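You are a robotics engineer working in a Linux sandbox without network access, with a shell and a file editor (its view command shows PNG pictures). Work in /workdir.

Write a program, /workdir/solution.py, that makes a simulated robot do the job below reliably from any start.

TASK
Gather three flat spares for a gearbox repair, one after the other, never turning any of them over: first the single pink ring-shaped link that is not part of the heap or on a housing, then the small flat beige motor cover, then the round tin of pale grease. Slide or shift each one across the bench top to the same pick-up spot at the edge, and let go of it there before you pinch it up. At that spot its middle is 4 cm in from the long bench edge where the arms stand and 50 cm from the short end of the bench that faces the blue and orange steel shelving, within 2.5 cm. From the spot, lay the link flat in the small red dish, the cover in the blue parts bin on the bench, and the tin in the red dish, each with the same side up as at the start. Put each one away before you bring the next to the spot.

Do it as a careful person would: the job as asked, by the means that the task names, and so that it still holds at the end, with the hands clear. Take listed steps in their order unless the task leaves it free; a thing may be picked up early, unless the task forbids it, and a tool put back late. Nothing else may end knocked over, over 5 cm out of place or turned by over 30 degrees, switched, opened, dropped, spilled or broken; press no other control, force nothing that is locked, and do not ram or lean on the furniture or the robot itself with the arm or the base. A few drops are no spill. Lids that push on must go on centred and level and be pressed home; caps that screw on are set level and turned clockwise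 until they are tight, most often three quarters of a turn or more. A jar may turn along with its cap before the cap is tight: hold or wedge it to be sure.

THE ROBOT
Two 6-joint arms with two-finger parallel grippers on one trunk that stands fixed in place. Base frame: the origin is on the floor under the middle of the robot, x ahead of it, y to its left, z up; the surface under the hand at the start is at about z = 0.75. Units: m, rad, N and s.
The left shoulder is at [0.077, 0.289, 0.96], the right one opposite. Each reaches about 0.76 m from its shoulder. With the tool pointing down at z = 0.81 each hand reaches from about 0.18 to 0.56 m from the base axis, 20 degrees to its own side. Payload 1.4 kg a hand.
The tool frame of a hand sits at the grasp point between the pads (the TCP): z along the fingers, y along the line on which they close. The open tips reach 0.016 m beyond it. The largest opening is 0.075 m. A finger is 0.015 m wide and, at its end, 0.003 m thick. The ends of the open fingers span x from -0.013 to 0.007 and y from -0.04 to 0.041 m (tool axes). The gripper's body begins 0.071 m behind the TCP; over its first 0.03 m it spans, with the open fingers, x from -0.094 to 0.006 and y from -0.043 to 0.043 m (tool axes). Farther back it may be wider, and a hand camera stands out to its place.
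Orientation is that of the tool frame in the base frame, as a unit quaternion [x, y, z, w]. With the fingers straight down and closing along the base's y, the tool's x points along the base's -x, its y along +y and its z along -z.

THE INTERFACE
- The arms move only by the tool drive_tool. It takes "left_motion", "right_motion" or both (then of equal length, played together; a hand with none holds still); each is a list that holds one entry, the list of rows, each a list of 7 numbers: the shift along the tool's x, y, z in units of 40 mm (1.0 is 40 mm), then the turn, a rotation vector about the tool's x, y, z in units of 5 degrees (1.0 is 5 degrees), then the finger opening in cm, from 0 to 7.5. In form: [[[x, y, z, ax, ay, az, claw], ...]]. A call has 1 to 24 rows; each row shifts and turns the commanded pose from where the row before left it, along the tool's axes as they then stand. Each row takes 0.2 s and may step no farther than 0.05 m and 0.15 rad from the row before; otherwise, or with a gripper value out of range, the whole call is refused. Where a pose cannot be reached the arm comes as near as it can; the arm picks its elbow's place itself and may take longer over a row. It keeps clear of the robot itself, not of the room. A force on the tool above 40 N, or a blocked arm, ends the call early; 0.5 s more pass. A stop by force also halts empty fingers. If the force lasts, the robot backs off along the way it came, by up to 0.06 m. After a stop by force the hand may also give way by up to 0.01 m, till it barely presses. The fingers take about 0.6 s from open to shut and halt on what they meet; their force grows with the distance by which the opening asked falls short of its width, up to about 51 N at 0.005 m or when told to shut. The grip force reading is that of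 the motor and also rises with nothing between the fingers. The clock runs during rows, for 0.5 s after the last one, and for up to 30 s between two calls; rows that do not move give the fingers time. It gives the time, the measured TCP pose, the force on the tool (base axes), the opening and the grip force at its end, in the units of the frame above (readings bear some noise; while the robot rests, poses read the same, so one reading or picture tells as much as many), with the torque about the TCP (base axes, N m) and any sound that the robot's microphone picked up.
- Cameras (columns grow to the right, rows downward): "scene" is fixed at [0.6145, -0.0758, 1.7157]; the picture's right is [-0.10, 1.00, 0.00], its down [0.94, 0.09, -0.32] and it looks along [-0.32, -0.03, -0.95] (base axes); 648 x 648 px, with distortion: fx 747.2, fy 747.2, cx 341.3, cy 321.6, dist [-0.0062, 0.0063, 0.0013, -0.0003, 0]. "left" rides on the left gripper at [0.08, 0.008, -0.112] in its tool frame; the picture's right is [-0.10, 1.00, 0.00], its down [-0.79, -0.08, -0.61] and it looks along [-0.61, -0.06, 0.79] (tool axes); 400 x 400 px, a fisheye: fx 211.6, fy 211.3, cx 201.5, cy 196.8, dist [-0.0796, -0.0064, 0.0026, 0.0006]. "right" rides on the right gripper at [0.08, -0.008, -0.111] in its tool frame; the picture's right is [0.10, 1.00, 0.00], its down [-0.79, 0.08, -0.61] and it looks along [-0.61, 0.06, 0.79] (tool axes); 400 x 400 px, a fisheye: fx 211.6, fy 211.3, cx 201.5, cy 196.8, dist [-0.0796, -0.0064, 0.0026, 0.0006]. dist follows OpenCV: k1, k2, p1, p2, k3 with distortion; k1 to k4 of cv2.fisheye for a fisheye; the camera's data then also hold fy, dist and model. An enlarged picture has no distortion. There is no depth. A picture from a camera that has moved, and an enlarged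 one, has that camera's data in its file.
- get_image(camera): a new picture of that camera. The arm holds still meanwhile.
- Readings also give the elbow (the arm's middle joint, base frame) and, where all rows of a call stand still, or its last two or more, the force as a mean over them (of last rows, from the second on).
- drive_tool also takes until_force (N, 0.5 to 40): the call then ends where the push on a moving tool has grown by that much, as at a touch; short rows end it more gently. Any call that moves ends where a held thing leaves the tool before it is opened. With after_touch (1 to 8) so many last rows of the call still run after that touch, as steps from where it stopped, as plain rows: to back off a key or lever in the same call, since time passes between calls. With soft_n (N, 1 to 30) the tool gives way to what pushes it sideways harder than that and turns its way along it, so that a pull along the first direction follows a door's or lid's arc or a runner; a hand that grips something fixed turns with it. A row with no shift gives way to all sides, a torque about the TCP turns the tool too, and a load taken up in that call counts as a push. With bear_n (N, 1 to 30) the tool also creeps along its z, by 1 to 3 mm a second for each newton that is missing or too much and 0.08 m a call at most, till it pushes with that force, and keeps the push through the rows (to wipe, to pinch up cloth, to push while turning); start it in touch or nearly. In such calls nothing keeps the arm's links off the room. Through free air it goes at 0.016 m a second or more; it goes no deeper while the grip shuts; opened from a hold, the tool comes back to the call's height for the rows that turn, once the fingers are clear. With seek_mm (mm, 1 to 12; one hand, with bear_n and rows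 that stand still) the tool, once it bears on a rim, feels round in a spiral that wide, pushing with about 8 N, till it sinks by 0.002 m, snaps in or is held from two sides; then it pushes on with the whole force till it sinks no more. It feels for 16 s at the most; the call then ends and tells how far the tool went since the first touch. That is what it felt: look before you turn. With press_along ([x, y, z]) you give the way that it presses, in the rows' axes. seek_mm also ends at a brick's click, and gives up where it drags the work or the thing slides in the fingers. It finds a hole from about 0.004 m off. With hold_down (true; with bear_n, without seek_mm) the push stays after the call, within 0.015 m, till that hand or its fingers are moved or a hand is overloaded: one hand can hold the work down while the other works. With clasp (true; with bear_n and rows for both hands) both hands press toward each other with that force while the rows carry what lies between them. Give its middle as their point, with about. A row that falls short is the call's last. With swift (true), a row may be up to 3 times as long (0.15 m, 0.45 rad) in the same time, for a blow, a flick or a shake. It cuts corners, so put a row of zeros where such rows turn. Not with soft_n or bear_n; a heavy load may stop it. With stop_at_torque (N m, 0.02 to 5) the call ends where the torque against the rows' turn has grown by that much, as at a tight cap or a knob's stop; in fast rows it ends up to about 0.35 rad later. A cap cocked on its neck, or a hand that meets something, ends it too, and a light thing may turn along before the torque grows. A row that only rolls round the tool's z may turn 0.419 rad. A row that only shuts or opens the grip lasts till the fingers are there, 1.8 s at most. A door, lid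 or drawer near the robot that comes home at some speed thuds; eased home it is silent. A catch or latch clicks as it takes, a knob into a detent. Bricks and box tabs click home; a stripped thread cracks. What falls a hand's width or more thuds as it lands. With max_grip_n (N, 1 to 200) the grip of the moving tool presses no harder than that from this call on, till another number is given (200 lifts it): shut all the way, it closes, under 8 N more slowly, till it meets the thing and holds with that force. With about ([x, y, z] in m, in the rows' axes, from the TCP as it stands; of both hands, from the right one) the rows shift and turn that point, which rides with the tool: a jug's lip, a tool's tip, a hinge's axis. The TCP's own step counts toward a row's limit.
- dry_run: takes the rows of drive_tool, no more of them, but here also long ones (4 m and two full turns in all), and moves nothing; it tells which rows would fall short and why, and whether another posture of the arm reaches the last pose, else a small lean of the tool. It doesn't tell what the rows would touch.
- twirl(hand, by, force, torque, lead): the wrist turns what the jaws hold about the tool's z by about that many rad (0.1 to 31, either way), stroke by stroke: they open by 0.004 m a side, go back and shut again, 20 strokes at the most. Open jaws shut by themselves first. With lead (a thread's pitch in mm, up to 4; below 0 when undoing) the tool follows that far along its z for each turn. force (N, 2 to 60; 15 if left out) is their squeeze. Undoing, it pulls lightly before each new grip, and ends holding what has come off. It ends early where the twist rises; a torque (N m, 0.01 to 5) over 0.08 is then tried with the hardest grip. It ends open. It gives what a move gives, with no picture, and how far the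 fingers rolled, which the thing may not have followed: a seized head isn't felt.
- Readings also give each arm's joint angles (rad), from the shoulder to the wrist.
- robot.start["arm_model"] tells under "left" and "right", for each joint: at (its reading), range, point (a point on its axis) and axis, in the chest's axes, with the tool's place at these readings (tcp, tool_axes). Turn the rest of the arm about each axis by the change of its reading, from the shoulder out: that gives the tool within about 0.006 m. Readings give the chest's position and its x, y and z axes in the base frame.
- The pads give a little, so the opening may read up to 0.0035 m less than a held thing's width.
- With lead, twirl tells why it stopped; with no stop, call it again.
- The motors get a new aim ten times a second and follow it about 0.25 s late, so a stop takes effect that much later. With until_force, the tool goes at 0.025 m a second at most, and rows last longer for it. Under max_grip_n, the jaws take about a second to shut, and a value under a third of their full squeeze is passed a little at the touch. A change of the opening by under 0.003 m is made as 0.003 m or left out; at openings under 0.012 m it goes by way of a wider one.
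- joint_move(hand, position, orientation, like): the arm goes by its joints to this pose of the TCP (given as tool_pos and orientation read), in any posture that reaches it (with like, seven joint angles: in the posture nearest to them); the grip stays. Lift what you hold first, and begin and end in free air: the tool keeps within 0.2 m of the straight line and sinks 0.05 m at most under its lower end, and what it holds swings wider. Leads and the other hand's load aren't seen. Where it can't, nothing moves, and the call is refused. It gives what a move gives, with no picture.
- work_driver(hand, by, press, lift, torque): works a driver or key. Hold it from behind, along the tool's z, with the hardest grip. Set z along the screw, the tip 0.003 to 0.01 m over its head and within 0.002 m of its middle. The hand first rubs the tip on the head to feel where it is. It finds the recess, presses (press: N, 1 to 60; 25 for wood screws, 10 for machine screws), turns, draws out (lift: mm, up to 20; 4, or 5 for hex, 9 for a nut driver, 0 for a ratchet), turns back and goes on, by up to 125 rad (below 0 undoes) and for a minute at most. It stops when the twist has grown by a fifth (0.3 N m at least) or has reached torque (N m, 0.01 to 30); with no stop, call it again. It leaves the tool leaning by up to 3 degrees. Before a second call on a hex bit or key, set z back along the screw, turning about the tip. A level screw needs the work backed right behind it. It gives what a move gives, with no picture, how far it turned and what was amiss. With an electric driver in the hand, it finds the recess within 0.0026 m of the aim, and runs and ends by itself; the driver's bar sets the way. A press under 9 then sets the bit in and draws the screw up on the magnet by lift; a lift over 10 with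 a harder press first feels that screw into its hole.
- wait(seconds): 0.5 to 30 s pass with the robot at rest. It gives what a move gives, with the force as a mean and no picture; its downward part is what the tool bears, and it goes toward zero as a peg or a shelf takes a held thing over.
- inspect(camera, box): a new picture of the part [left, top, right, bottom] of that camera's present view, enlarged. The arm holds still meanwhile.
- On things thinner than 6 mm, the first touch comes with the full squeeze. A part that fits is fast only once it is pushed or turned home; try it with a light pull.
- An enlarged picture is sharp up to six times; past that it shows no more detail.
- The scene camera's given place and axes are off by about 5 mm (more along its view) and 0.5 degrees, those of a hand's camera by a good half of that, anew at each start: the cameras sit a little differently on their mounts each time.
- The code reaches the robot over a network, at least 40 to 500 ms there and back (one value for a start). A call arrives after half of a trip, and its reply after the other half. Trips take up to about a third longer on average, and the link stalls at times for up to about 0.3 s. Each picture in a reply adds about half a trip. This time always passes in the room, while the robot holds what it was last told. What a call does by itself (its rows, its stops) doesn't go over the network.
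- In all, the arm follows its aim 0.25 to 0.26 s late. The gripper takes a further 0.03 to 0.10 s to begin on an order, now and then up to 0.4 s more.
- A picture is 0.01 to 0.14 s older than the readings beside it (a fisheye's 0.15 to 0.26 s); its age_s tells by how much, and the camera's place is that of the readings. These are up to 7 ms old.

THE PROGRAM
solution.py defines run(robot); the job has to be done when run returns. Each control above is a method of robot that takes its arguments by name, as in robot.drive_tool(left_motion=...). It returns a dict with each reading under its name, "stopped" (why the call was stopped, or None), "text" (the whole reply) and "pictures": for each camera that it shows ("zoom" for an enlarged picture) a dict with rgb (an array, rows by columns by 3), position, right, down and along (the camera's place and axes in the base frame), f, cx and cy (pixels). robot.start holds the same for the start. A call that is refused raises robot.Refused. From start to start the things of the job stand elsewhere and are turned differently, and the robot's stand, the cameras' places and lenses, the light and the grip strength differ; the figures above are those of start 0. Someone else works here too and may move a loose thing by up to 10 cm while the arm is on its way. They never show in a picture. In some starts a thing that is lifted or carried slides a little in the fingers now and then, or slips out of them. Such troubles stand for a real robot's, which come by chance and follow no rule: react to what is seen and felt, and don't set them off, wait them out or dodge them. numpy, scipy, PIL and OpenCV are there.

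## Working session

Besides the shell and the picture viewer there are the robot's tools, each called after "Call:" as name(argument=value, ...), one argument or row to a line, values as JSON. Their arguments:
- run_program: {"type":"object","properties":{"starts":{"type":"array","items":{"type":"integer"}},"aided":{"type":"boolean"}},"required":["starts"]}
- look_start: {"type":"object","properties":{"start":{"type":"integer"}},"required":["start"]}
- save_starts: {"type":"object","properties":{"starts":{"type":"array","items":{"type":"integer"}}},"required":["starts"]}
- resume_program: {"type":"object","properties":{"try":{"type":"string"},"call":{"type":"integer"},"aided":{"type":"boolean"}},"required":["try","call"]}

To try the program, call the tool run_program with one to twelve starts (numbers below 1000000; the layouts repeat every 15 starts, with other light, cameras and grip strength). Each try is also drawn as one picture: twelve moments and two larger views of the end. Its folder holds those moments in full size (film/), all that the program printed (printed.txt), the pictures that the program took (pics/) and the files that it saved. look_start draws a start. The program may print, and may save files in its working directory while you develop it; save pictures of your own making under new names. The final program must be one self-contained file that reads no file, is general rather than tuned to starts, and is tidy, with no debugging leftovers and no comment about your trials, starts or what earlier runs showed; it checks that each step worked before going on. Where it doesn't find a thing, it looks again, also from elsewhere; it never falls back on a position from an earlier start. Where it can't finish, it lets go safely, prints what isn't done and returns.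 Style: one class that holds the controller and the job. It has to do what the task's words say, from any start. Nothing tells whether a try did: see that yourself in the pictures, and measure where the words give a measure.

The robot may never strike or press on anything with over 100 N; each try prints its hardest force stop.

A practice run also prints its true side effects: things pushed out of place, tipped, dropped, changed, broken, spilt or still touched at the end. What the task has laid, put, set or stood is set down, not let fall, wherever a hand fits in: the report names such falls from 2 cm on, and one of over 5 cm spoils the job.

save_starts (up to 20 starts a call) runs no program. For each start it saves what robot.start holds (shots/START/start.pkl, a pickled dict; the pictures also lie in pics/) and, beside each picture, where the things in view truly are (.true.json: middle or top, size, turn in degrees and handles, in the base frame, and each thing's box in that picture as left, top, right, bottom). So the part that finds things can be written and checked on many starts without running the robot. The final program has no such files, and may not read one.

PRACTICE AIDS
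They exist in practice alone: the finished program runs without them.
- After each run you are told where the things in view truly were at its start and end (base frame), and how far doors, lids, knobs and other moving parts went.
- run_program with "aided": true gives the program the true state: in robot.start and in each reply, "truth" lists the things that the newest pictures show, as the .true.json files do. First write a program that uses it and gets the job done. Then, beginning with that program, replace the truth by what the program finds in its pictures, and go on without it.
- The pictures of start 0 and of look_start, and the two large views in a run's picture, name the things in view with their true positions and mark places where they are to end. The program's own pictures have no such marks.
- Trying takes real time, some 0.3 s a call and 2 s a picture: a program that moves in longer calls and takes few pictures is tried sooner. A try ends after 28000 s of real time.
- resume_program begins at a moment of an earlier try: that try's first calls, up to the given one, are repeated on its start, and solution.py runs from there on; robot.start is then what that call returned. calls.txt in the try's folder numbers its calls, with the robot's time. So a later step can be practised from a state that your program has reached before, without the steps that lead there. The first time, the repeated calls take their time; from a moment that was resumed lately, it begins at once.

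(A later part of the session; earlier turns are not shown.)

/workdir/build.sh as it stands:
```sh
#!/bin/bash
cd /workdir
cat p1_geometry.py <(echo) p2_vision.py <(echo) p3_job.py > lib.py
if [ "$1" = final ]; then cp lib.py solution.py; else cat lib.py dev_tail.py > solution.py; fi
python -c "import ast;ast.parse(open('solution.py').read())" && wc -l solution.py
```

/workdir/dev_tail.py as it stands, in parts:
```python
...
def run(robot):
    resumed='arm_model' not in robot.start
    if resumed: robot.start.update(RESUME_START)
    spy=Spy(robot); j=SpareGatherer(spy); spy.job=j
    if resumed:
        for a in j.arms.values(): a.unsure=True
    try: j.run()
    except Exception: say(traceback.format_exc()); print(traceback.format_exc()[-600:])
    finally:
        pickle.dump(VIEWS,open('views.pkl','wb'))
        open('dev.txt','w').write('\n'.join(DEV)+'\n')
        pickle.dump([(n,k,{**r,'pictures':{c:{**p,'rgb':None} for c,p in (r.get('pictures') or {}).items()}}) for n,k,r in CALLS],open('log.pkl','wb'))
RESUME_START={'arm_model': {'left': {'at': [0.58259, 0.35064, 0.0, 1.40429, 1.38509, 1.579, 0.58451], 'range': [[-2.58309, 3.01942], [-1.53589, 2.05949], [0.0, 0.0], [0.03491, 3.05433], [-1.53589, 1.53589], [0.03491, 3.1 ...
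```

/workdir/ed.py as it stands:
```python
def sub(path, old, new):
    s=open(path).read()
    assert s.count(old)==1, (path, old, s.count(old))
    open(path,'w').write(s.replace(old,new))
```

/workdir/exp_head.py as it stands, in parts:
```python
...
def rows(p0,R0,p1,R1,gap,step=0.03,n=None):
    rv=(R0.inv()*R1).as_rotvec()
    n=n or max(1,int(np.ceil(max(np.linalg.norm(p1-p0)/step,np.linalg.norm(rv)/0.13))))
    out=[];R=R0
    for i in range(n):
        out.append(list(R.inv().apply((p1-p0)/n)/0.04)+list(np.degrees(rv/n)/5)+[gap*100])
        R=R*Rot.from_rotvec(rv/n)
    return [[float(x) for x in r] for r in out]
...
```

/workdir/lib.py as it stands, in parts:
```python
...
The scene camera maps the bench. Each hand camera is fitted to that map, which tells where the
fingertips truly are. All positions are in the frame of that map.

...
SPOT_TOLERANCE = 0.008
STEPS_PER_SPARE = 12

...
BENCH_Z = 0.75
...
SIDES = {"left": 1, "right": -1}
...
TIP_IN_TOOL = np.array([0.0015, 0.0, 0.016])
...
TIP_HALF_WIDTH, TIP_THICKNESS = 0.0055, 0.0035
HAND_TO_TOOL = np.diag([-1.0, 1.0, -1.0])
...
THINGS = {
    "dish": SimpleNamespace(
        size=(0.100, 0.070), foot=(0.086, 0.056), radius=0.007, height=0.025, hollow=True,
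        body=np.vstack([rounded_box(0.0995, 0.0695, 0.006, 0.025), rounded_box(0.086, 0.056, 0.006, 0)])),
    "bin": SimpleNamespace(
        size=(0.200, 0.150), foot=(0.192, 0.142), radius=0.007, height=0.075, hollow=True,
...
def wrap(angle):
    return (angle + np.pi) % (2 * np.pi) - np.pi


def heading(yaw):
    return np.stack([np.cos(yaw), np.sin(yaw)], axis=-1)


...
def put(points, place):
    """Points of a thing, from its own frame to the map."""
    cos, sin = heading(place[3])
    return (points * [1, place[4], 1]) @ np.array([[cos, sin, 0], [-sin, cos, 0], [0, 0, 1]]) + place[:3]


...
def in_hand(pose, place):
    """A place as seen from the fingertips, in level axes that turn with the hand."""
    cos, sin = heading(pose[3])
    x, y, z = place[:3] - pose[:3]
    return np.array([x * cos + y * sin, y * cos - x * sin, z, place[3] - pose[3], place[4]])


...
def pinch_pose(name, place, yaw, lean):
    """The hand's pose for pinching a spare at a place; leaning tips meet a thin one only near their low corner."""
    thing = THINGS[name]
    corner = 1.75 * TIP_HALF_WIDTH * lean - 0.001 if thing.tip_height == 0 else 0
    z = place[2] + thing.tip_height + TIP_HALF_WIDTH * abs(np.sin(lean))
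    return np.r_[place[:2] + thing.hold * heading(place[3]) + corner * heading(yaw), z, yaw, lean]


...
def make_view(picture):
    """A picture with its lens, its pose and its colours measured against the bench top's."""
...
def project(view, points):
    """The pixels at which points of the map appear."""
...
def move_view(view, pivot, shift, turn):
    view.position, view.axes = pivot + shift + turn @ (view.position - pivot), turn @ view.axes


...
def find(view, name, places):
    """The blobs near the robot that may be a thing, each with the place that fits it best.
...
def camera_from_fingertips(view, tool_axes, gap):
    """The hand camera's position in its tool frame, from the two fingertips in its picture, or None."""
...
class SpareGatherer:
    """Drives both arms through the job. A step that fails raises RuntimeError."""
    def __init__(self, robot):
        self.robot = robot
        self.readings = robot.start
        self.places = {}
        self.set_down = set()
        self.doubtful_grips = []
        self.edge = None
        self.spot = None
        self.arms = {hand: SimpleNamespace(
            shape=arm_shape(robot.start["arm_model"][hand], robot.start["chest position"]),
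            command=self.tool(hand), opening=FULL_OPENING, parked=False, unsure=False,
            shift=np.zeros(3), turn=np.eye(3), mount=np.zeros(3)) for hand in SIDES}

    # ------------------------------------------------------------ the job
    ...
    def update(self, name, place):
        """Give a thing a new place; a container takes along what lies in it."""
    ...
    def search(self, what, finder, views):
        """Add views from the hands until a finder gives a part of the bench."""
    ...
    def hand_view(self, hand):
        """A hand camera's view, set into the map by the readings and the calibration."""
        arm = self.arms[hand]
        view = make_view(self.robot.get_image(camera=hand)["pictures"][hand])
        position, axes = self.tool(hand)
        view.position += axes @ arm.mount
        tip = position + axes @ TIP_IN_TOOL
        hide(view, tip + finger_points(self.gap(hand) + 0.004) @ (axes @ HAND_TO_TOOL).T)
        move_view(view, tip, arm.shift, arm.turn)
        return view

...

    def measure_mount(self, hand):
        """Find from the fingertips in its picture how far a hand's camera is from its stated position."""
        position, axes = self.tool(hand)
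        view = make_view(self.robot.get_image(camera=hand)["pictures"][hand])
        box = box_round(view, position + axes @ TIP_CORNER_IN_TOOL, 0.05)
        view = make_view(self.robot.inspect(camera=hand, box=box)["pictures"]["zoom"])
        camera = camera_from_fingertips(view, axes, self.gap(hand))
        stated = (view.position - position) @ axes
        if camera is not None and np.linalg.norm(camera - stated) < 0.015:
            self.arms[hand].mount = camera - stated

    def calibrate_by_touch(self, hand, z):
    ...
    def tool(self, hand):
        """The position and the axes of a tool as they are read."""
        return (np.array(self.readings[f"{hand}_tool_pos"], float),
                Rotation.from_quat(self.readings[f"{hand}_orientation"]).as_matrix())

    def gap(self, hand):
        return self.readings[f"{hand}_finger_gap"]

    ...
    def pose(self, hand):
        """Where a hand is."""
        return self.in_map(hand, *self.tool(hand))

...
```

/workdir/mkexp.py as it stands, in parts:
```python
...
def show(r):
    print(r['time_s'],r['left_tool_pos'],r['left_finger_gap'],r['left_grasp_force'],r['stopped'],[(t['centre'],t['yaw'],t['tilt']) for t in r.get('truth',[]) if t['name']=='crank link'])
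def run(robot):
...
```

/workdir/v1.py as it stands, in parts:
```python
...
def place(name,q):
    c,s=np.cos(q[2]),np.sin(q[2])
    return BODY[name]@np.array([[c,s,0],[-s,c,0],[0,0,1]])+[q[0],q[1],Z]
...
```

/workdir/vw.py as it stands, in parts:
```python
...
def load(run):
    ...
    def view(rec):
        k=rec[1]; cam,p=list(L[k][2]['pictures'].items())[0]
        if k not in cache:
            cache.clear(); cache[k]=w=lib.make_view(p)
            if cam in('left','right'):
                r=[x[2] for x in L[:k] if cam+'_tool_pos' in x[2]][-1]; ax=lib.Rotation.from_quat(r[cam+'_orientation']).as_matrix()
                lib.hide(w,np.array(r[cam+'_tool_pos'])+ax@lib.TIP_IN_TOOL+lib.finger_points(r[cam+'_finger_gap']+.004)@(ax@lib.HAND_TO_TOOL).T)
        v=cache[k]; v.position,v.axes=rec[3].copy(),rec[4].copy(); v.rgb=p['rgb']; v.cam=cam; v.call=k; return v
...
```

```bash
cd /workdir && ls runs/035_start1022/pics/*right.png | sed 's/.*\///; s/.png//' | tr '\n' ' '; grep -A3 "^    188 \|^    148 " runs/035_start1022/dev.txt | cut -c1-80; python - <<'E'
import cv2,glob,numpy as np
F=[f for f in sorted(glob.glob('runs/035_start1022/pics/*right.png')) if 148<int(f.split('/')[-1][:3])<240]
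print(F)
T=[cv2.imread(f) for f in F][:6]
for t,f in zip(T,F): cv2.putText(t,f.split('/')[-1],(3,14),0,.5,(0,255,255),1)
while len(T)%3: T.append(T[0]*0)
cv2.imwrite('/tmp/v.png',np.vstack([np.hstack(T[i:i+3]) for i in range(0,len(T),3)]))
E
```

```text
000_right 020_right 022_right 025_right 027_right 034_right 054_right 063_right 071_right 177_right 183_right 195_right 199_right 205_right 219_right 225_right 236_right 244_right 255_right 266_right 272_right 293_right     148 t201 r n19 [351.6 -55.0 794.2 38 17] lag [1.1 0.6 4.6] g51.0/0 F [ 0 -1 
    149 get_image scene  |cover [367.0 -123.0 756.0] y-141 t0
    150 inspect scene [249, 257, 359, 367] 
   note cover () True [370.0 -129.3 750.0 39 1] d[3.0 -6.3] cands 0.94/0.99/0.94
--
    188 t258 r n19 [353.3 -57.2 794.3 10 17] lag [1.8 1.1 4.7] g51.0/0 F [0 0 1]
    189 get_image scene 
   survey dish[538.7 85.9 750.0 3 1] d[3.7 -5.1] bin[609.1 -213.9 750.0 91 1] d[
    190 get_image right 
['runs/035_start1022/pics/177_right.png', 'runs/035_start1022/pics/183_right.png', 'runs/035_start1022/pics/195_right.png', 'runs/035_start1022/pics/199_right.png', 'runs/035_start1022/pics/205_right.png', 'runs/035_start1022/pics/219_right.png', 'runs/035_start1022/pics/225_right.png', 'runs/035_start1022/pics/236_right.png']
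```

View /tmp/v.png

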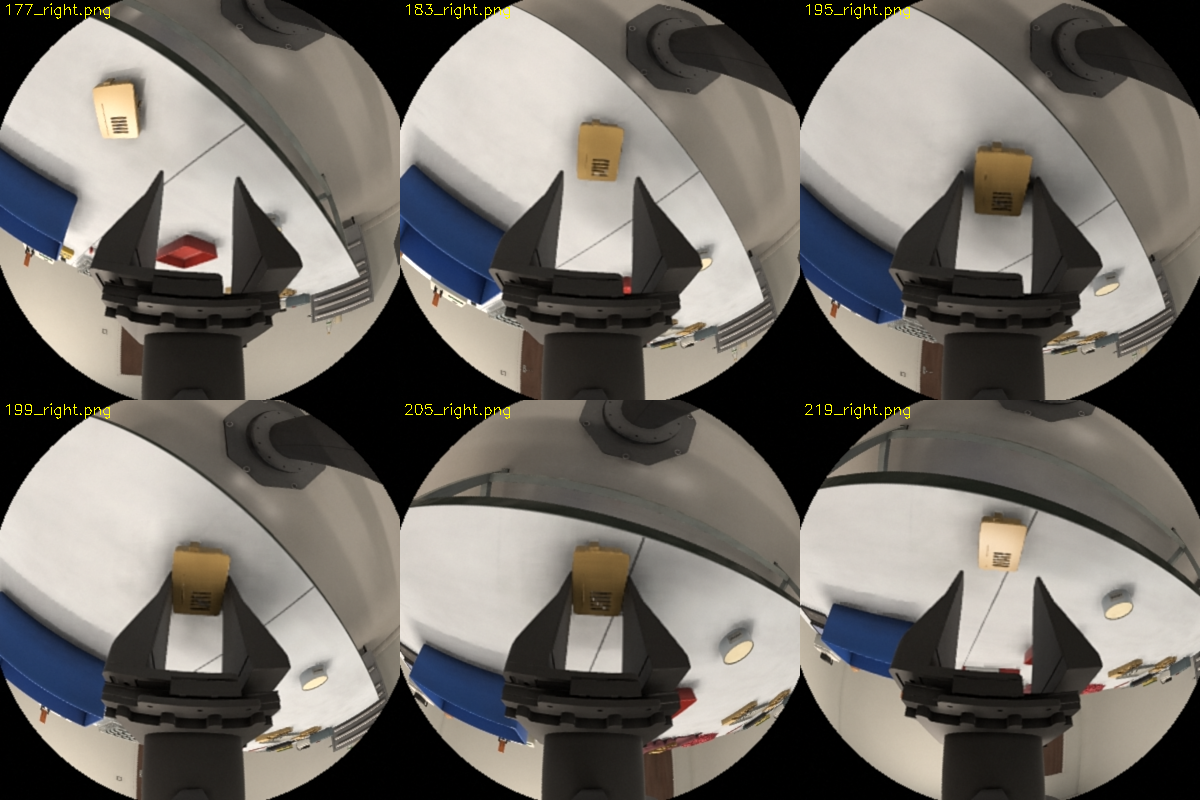

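```bash
cd /workdir && cat > t_ring.py <<'E'
"""ring centre against the fingertips' front corners in the last picture before each link pinch"""
import sys,glob,json,os,re,pickle,cv2
from lib import *
def measure(path,lean):
    p=json.load(open(path[:-4]+'.json')); p['rgb']=cv2.imread(path)[...,::-1]; v=make_view(p)
    g=cv2.resize(np.float32(v.light),None,fx=4,fy=4,interpolation=cv2.INTER_CUBIC); red=cv2.resize(np.float32(v.red),None,fx=4,fy=4,interpolation=cv2.INTER_CUBIC)
    m=np.uint8((red>0.18)); m[:500]=0; m[900:]=0; m[:,:600]=0; m[:,1000:]=0
    n,lab,st,_=cv2.connectedComponentsWithStats(m)
    if n<2: return None
    k=1+st[1:,4].argmax(); cs,h=cv2.findContours(np.uint8(lab==k),cv2.RETR_CCOMP,cv2.CHAIN_APPROX_NONE)
    holes=[c for c,x in zip(cs,h[0]) if x[3]>=0]
    if not holes: return None
    c=max(holes,key=cv2.contourArea); M=cv2.moments(c); ring=np.array([M['m10'],M['m01']])/M['m00']
    if M['m00']<300: return None
    dark=np.uint8((g<0.36)&(np.abs(red)<.2)); dark=cv2.morphologyEx(dark,cv2.MORPH_OPEN,np.ones((4,4))); tips=[]
    for a,b in((int(ring[0])-150,int(ring[0])-10),(int(ring[0])+10,int(ring[0])+150)):
        w=dark[560:900,a:b]; n,lab=cv2.connectedComponents(w); keep=np.isin(lab,lab[-1][lab[-1]>0]); r,cc=np.nonzero(keep)
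        if not len(r): return None
        tips.append([a+cc[r<r.min()+4].mean(),560+r.min()])
    tips=np.array(tips); u=tips[1]-tips[0]; s=np.linalg.norm(u)/31.5; u/=np.linalg.norm(u); d=ring-tips.mean(0)
    return d@[-u[1],u[0]]/s/np.cos(np.radians(31+lean)), d@u/s, s
if __name__=='__main__':
  print('failed',measure('runs/034_start1022/pics/103_left.png',12),measure('runs/034_start1022/pics/134_left.png',0))
  R=[]
  for run in sorted(glob.glob('runs/02[234]_*')+glob.glob('runs/03[35]_*')):
    L=open(run+'/dev.txt').read().split('\n'); t=[l for l in L if re.match(r'    \d+ get_image (left|right)',l)]
    inp=False;k=-1
    F={h:sorted(glob.glob(run+f'/pics/*_{h}.png'),key=lambda f:int(os.path.basename(f).split('_')[0]))[1:] for h in SIDES}; cnt={'left':-1,'right':-1}; link=None
    for l in L:
        if l.startswith('== pinch link'): inp=True
        elif l.startswith('=='): inp=False
        m=re.match(r'    \d+ get_image (left|right)',l)
        if m: cnt[m[1]]+=1; h=m[1]
        m2=re.search(r'\|link \[(\S+) (\S+) \S+\] y(\S+)',l); new=np.array([float(x) for x in m2.groups()]) if m2 else link
        m=re.match(r'    \d+ t\d+ . n2 \[\S+ \S+ \S+ (\S+) (\S+)\].* g(1\d\.\d|0\.\d)/',l)
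        if inp and m and cnt[h]<len(F[h]):
            inp=False; r=measure(F[h][cnt[h]],float(m[2])); yaw=np.radians(float(m[1])); d=(new-link)[:2]
            if r: R.append((float(m[2]),r[0],r[1],d@heading(yaw),new[2]-link[2],float(m[3]),run[5:],os.path.basename(F[h][cnt[h]])))
        link=new
  pickle.dump(R,open('/tmp/ring.pkl','wb'))
  A=np.array([r[:6] for r in R]); print(len(A))
  for lo,hi in((-25,-5),(-5,3),(3,9),(9,14),(14,25)):
    x=A[(A[:,0]>=lo)&(A[:,0]<hi)]
    if len(x): print('lean',lo,hi,len(x),'ring behind corner',np.percentile(x[:,1],[0,10,50,90,100]).round(1),'moved along',np.percentile(x[:,3],[0,10,50,90,100]).round(1))
  for r in sorted(R,key=lambda r:r[1])[:8]: print([round(x,1) if isinstance(x,float) else x for x in map(lambda z: float(z) if not isinstance(z,str) else z,r)])
E
python t_ring.py
```

```text
failed (np.float64(1.323995329309137), np.float64(1.3332586603754408), np.float64(5.590853354046846)) None
94
lean -25 -5 3 ring behind corner [ 3.9  4.5  7.1 13.3 14.9] moved along [-1.  -0.9 -0.2  0.2  0.2]
lean -5 3 38 ring behind corner [-0.1  4.9  6.2  8.4 19.5] moved along [-4.1 -1.5  0.   0.8  1.7]
lean 3 9 6 ring behind corner [4.3 4.6 6.  7.8 7.9] moved along [-1.1 -0.9  0.9  1.   1. ]
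lean 9 14 19 ring behind corner [ 3.6  4.   5.8 10.6 12.1] moved along [-1.4 -1.1 -0.1  1.2  2.2]
lean 14 25 28 ring behind corner [ 0.8  2.5  4.1  7.9 10.1] moved along [-1.  -0.5  0.2  1.3  4.2]
[-0.0, -0.1, 2.7, 1.7, -17.0, 14.3, '024_start178', '048_right.png']
[17.0, 0.8, -1.6, 0.0, 0.0, 14.4, '022_start101', '088_left.png']
[18.0, 1.6, 2.1, -0.2, 6.0, 14.5, '022_start100', '057_right.png']
[17.0, 2.5, 0.4, 2.2, 4.0, 14.4, '023_start115', '049_right.png']
[22.0, 2.6, 0.8, 0.0, 0.0, 14.3, '022_start96', '090_left.png']
[17.0, 2.7, -0.5, -0.7, 1.0, 14.3, '023_start121', '127_right.png']
[17.0, 2.8, 0.1, -0.1, 0.0, 14.3, '024_start167', '050_right.png']
[17.0, 3.2, 0.8, 0.4, 3.0, 14.2, '035_start1022', '054_right.png']
```

```bash
cd /workdir && cat > t_replay.py <<'E'
import sys,glob,json,os,re,pickle,cv2
from lib import *
C=pickle.load(open('runs/035_start1022/log.pkl','rb')); s=C[0][2]
A=Rotation.from_quat(s['left_orientation']).as_matrix(); p=s['pictures']['left']
cam=np.column_stack([p[k] for k in('right','down','along')]); rel=A.T@cam; off=A.T@(np.array(p['position'])-s['left_tool_pos']); print(off)
def load(path):
    p=json.load(open(path[:-4]+'.json')); p['rgb']=cv2.imread(path)[...,::-1]; v=make_view(p)
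    ax=v.axes@np.linalg.inv(rel); return v,v.position-ax@off,Rotation.from_matrix(ax).as_matrix(),p['rgb']
for run in ('runs/034_start1022','runs/035_start1022'):
  z=[f for f in sorted(glob.glob(run+'/pics/*_zoom.png')) if 'left' in open(f[:-4]+'.json').read() or f.endswith('013_zoom.png')][0]
  v,pos,ax,_=load(z); print(run,z,(camera_from_fingertips(v,ax,0.0751)-off)*1000)
T=[]
for path,lean in (('runs/034_start1022/pics/103_left.png',12),('runs/034_start1022/pics/134_left.png',0),(sorted(glob.glob('runs/035_start1022/pics/*_left.png'))[5],12)):
    v,pos,ax,rgb=load(path); mount=np.array([-1.7,-1.2,1.5])/1000; turn=Rotation.from_rotvec([1.1,3.3,-4.5],degrees=True).as_matrix()
    v.position=v.position+ax@mount; tip=pos+ax@TIP_IN_TOOL; yaw,pitch,roll=Rotation.from_matrix(turn@ax@HAND_TO_TOOL).as_euler('ZYX')
    z=BENCH_Z+TIP_HALF_WIDTH*abs(np.sin(pitch)); move_view(v,tip,np.array([0,0,z-tip[2]]),turn); pose=np.r_[tip[:2],z,yaw,-pitch]
    im=cv2.resize(rgb[140:220,160:240,::-1].copy(),None,fx=5,fy=5,interpolation=cv2.INTER_CUBIC)
    def dot(P,c):
        for q in project(v,P): cv2.circle(im,tuple(np.int32((q+.5-[160,140])*5)),2,c,-1)
    dot(pose[:3]+np.array([[x,y,0] for x in(-.0055,.0055) for y in(-.0158,.0158)])@(turn@ax@HAND_TO_TOOL).T,(0,255,0))
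    for b in find(v,'link',{}):
        print(path,np.degrees([yaw,-pitch,roll]).round(1),b.place[3:].round(2),round(b.overlap,2),'miss',(in_hand(pose,pinch_pose('link',b.place,yaw,-pitch))[:2]*1000).round(1),'skew',np.degrees(wrap(2*(yaw-b.place[3]-b.place[4]*.25))/2).round()); dot(put(THINGS['link'].body[::3],b.place),(255,0,0))
    T.append(im)
cv2.imwrite('/tmp/v.png',np.hstack(T))
E
python t_replay.py
```

```text
[ 0.08145863  0.00785307 -0.11212311]
runs/034_start1022 runs/034_start1022/pics/013_zoom.png [-1.95925705 -1.05599582  1.68507775]
runs/035_start1022 runs/035_start1022/pics/013_zoom.png [-1.95925705 -1.05599582  1.68507775]
runs/034_start1022/pics/103_left.png [-126.4   12.     1.1] [0.7 1. ] 0.89 miss [-4.1  1.5] skew -1.0
runs/034_start1022/pics/134_left.png [-151.3   -0.2    1.1] [6.12 1.  ] 0.84 miss [-4.   1.8] skew 24.0
runs/035_start1022/pics/104_left.png [-125.6   11.8    0.5] [0.69 1.  ] 0.89 miss [-3.2  2.9] skew 0.0
```

View /tmp/v.png

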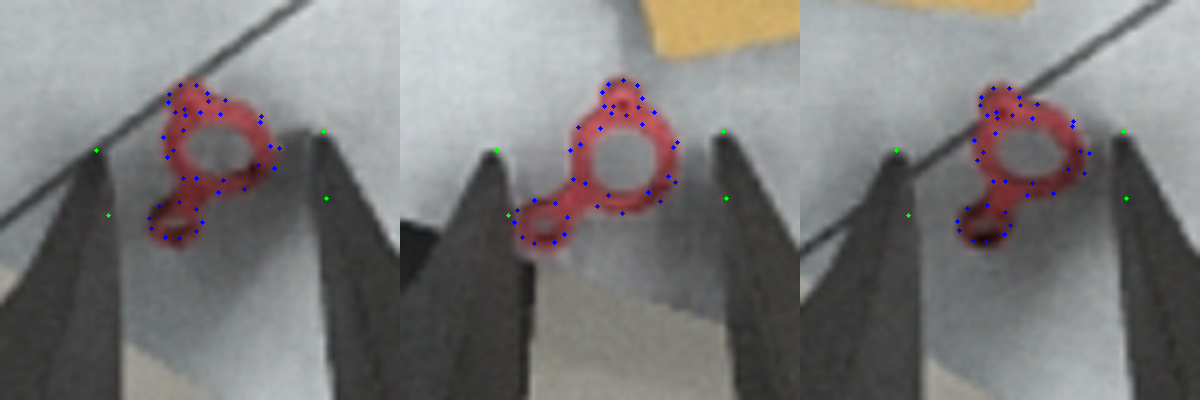

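```bash
cd /workdir && cat > t_replay2.py <<'E'
exec(open('t_replay.py').read().split("for run in")[0])
V=pickle.load(open('runs/035_start1022/views.pkl','rb')); n=[x for x in V if x[1]==87][0]
r=C[87][2]; A=Rotation.from_quat(r['left_orientation']).as_matrix(); p=r['pictures']['left']; print({k:v for k,v in p.items() if k!='rgb'})
print(json.load(open('runs/035_start1022/pics/104_left.json')))
print('stated off',A.T@(np.array(p['position'])-r['left_tool_pos']), r['left_tool_pos'], C[86][2]['left_tool_pos'],r['left_orientation'],C[86][2]['left_orientation'])
v,pos,ax,rgb=load('runs/035_start1022/pics/104_left.png'); print('replay tool',pos,Rotation.from_matrix(ax).as_quat())
v.position,v.axes=n[3],n[4]
print([ (b.place,b.overlap) for b in find(v,'link',n[5])], n[3])
E
python t_replay2.py
```

```text
[ 0.08145863  0.00785307 -0.11212311]Traceback (most recent call last):
  File "/workdir/t_replay2.py", line 3, in <module>
    r=C[87][2]; A=Rotation.from_quat(r['left_orientation']).as_matrix(); p=r['pictures']['left']; print({k:v for k,v in p.items() if k!='rgb'})
                                     ~^^^^^^^^^^^^^^^^^^^^
KeyError: 'left_orientation'
```

```bash
cd /workdir && cat > t_replay2.py <<'E'
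exec(open('t_replay.py').read().split("for run in")[0])
V=pickle.load(open('runs/035_start1022/views.pkl','rb')); n=[x for x in V if x[1]==87][0]
r=C[86][2]; A=Rotation.from_quat(r['left_orientation']).as_matrix(); p=C[87][2]['pictures']['left']; print({k:v for k,v in p.items() if k!='rgb'}); print(C[87][2]['text'])
print(json.load(open('runs/035_start1022/pics/104_left.json')))
print('stated off',A.T@(np.array(p['position'])-r['left_tool_pos']), r['left_tool_pos'], C[85][2]['left_tool_pos'],r['left_orientation'])
v,pos,ax,rgb=load('runs/035_start1022/pics/104_left.png'); print('replay tool',pos,Rotation.from_matrix(ax).as_quat())
v.position,v.axes=n[3],n[4]
print([ (b.place,b.overlap) for b in find(v,'link',n[5])], n[3])
E
python t_replay2.py
```

```text
[ 0.08145863  0.00785307 -0.11212311]
{'position': array([0.3975, 0.0327, 0.8686]), 'right': array([ 0.801 , -0.5923,  0.0864]), 'down': array([-0.4477, -0.497 ,  0.7433]), 'along': array([-0.3974, -0.6341, -0.6633]), 'f': 211.6, 'cx': 201.5, 'cy': 196.8, 'fy': 211.3, 'dist': array([-0.0796, -0.0064,  0.0026,  0.0006]), 'model': 'fisheye', 'age_s': 0.191}
taken
{'position': [0.3975, 0.0327, 0.8686], 'right': [0.801, -0.5923, 0.0864], 'down': [-0.4477, -0.497, 0.7433], 'along': [-0.3974, -0.6341, -0.6633], 'f': 211.6, 'cx': 201.5, 'cy': 196.8, 'fy': 211.3, 'dist': [-0.0796, -0.0064, 0.0026, 0.0006], 'model': 'fisheye', 'age_s': 0.191}
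stated off [ 0.07965566  0.00650184 -0.11193932] [0.3462, -0.0524, 0.7735] [0.3463, -0.0523, 0.7728] [0.868, 0.487, -0.066, 0.076]
replay tool [ 0.34407152 -0.0532808   0.77360291] [ 0.8676474   0.48685815 -0.06618738  0.0760024 ]
[(array([ 0.35416134, -0.05154782,  0.75      ,  0.69217715,  1.        ]), np.float64(0.8742424242424243))] [0.41719926 0.03025716 0.86023081]
```

```bash
cd /workdir && cat > t_stale.py <<'E'
import glob,pickle,numpy as np
from scipy.spatial.transform import Rotation
R=[]
for run in sorted(glob.glob('runs/033_*')+glob.glob('runs/035_*')):
    C=pickle.load(open(run+'/log.pkl','rb')); last=None; rows=[]
    for i,(n,k,r) in enumerate(C):
        if 'left_tool_pos' in r: last=(i,r,k)
        if n=='get_image' and k['camera']!='scene':
            h=k['camera']; p=r['pictures'][h]; q=last[1]; A=Rotation.from_quat(q[h+'_orientation']).as_matrix()
            nxt=C[i+1]; o2=np.full(3,np.nan)
            if nxt[0]=='drive_tool' and h+'_motion' in nxt[1] and not np.abs(np.array(nxt[1][h+'_motion'][0])[:,:6]).any():
                A2=Rotation.from_quat(nxt[2][h+'_orientation']).as_matrix(); o2=A2.T@(p['position']-np.array(nxt[2][h+'_tool_pos']))
            m=last[2].get(h+'_motion'); rest=bool(m) and not np.abs(m[0][-1][:6]).any()
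            rows.append((h,A.T@(p['position']-np.array(q[h+'_tool_pos'])),o2,rest,i-last[0]))
    for h in('left','right'):
        med=np.median([x[1] for x in rows if x[0]==h],axis=0)
        R+=[(*((x[1]-med)*1000),*((x[2]-med)*1000),x[3],x[4]) for x in rows if x[0]==h]
R=np.array(R); np.set_printoptions(precision=2,suppress=True)
pin=np.isfinite(R[:,3])
for name,m in(('rest, at once',(R[:,6]==1)&(R[:,7]==1)),('rest, later',(R[:,6]==1)&(R[:,7]>1)),('no rest',(R[:,6]==0)&~pin),('pinch',pin)):
    print(name,m.sum(),'vs previous reading',np.percentile(np.linalg.norm(R[m,:3],axis=1),[50,90,99,100]),'mean',R[m,:3].mean(0))
print('pinch vs next',np.percentile(np.linalg.norm(R[pin,3:6],axis=1),[50,90,99,100]))
E
python t_stale.py
```

```text
rest, at once 65 vs previous reading [0.54 1.32 1.97 2.04] mean [-0.02  0.07  0.02]
rest, later 159 vs previous reading [0.59 1.19 2.05 2.17] mean [-0.01  0.    0.04]
no rest 152 vs previous reading [0.6  1.26 2.04 2.09] mean [-0.06  0.09 -0.01]
pinch 84 vs previous reading [0.64 1.2  1.88 2.14] mean [-0.04 -0.03 -0.01]
pinch vs next [1.37 2.46 3.7  4.83]
```

```bash
cd /workdir && cat > t_stale2.py <<'E'
import glob,pickle,numpy as np
from scipy.spatial.transform import Rotation
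np.set_printoptions(precision=2,suppress=True,linewidth=150)
D=[];E=[];P=[];G=[]
for run in sorted(glob.glob('runs/033_*')+glob.glob('runs/035_*')):
    C=pickle.load(open(run+'/log.pkl','rb')); Q=[(k,r) for n,k,r in C[1:] if 'left_tool_pos' in r]
    for a,b,c in zip(Q,Q[1:],Q[2:]):
        for h in('left','right'):
            if h+'_motion' in a[0] and h+'_motion' not in b[0] and h+'_motion' not in c[0] and 'hand' not in b[0]:
                D.append(np.subtract(b[1][h+'_tool_pos'],a[1][h+'_tool_pos'])*1000); E.append(np.subtract(c[1][h+'_tool_pos'],b[1][h+'_tool_pos'])*1000)
    for a,b in zip(C,C[2:]):
        if a[0]==b[0]=='get_image' and a[1]==b[1] and a[1]['camera']!='scene' and C[[id(x) for x in C].index(id(a))+1][0]=='inspect':
            h=a[1]['camera']; P.append((b[2]['pictures'][h]['position']-a[2]['pictures'][h]['position'])*1000)
for n,x in(('after own move',D),('later',E),('two pictures',P)): print(n,len(x),np.percentile(np.linalg.norm(x,axis=1),[50,90,100]))
C=pickle.load(open('runs/035_start1022/log.pkl','rb'))
for i,(n,k,r) in enumerate(C[:200]):
    if 'left_tool_pos' in r: q=r
    if n=='get_image' and k['camera']=='left':
        p=r['pictures']['left']; A=Rotation.from_quat(q['left_orientation']).as_matrix(); cam=np.column_stack([p[k] for k in('right','down','along')])
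        print(i,A.T@(p['position']-np.array(q['left_tool_pos']))*1000,Rotation.from_matrix(A.T@cam).as_rotvec(degrees=True))
for i in range(84,90):
    if 'left_tool_pos' in C[i][2]: print(i,C[i][2]['left_tool_pos'],C[i][2]['left_orientation'],C[i][2]['left_joint angles'])
E
python t_stale2.py
```

```text
after own move 67 [0.3  0.48 1.14]
later 67 [0.14 0.19 0.3 ]
two pictures 26 [0.   0.1  0.17]
10 [  81.21    7.93 -111.97] [-28.54 -31.32  91.67]
12 [  81.21    7.93 -111.97] [-28.53 -31.31  91.67]
14 [  80.81    7.74 -111.68] [-28.5  -31.25  91.78]
72 [  79.35    6.83 -112.22] [-28.36 -31.34  91.77]
87 [  79.66    6.5  -111.94] [-28.53 -31.34  91.72]
92 [  80.71    6.66 -112.07] [-28.51 -31.33  91.75]
108 [  80.18    6.61 -112.22] [-28.49 -31.25  91.82]
115 [  80.75    8.67 -112.05] [-28.49 -31.3   91.71]
128 [  80.73    8.52 -112.55] [-28.46 -31.38  91.71]
132 [  80.59    8.71 -112.36] [-28.5  -31.27  91.63]
138 [  80.63    8.77 -112.  ] [-28.51 -31.29  91.72]
84 [0.3463, -0.0523, 0.773] [0.868, 0.487, -0.066, 0.076] [0.922, 0.833, 0.0, 1.475, 0.698, 1.419, -1.187]
85 [0.3463, -0.0523, 0.7728] [0.868, 0.487, -0.066, 0.076] [0.922, 0.833, 0.0, 1.475, 0.698, 1.419, -1.187]
86 [0.3462, -0.0524, 0.7735] [0.868, 0.487, -0.066, 0.076] [0.922, 0.831, 0.0, 1.475, 0.7, 1.419, -1.187]
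88 [0.3448, -0.0524, 0.7733] [0.867, 0.488, -0.067, 0.076] [0.923, 0.833, 0.0, 1.473, 0.703, 1.417, -1.183]
89 [0.4999, 0.08, 0.8163] [0.672, 0.731, -0.055, 0.104] [0.485, 0.911, 0.0, 1.145, 0.911, 1.412, -0.99]
```

```bash
cd /workdir && python - <<'E'
from ed import sub
sub('p3_job.py','''            shift=np.zeros(3), turn=np.eye(3), mount=np.zeros(3)) for hand in SIDES}
''','''            shift=np.zeros(3), turn=np.eye(3), camera=self.stated_camera(hand), mount=np.zeros(3)) for hand in SIDES}
''')
sub('p3_job.py','''        view.position += axes @ arm.mount
''','''        view.position = position + axes @ (arm.camera + arm.mount)
''')
sub('p3_job.py','''        camera = camera_from_fingertips(view, axes, self.gap(hand))
        stated = (view.position - position) @ axes
        if camera is not None and np.linalg.norm(camera - stated) < 0.015:
            self.arms[hand].mount = camera - stated
''','''        arm, camera = self.arms[hand], camera_from_fingertips(view, axes, self.gap(hand))
        if camera is not None and np.linalg.norm(camera - arm.camera) < 0.015:
            arm.mount = camera - arm.camera
''')
sub('p3_job.py','''    def measure_mount(self, hand):''','''    def stated_camera(self, hand):
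        """The stated position of a hand's camera in its tool frame."""
        position, axes = self.tool(hand)
        return (self.robot.start["pictures"][hand]["position"] - position) @ axes

    def measure_mount(self, hand):''')
sub('p1_geometry.py','STEPS_PER_SPARE = 12','STEPS_PER_SPARE = 20')
sub('dev_tail.py',"    if resumed: robot.start.update(RESUME_START)\n","    if resumed: robot.start.update(RESUME_START); SpareGatherer.stated_camera=lambda j,h: np.array([.08,.008*SIDES[h],-.1115])\n")
E
./build.sh dev; python - <<'E'
# how well do the modelled fingertips match the pictures, with the old and the new way
import glob,pickle,numpy as np,cv2,json,os
from lib import *
O=[];N=[]
for run in sorted(glob.glob('runs/033_*')):
    C=pickle.load(open(run+'/log.pkl','rb'))
    for h in SIDES:
        F=sorted(glob.glob(run+f'/pics/*_{h}.png'),key=lambda f:int(os.path.basename(f).split('_')[0]))[1:]; k=0; o=[];n=[]
        for name,kw,r in C:
            if 'left_tool_pos' in r: q=r
            if name=='get_image' and kw['camera']==h:
                p=dict(r['pictures'][h]); A=Rotation.from_quat(q[h+'_orientation']).as_matrix(); stated=(p['position']-np.array(q[h+'_tool_pos']))@A
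                o.append(stated); k+=1
        O.append((np.array(o)-o[0])*1000)
O=np.vstack(O); print('stated offset against that at calibration (mm): sd',O.std(0).round(2),'max',np.abs(O).max(0).round(2))
E
```

```text
1418 solution.py
stated offset against that at calibration (mm): sd [0.61 0.88 0.27] max [2.16 3.02 0.99]
```

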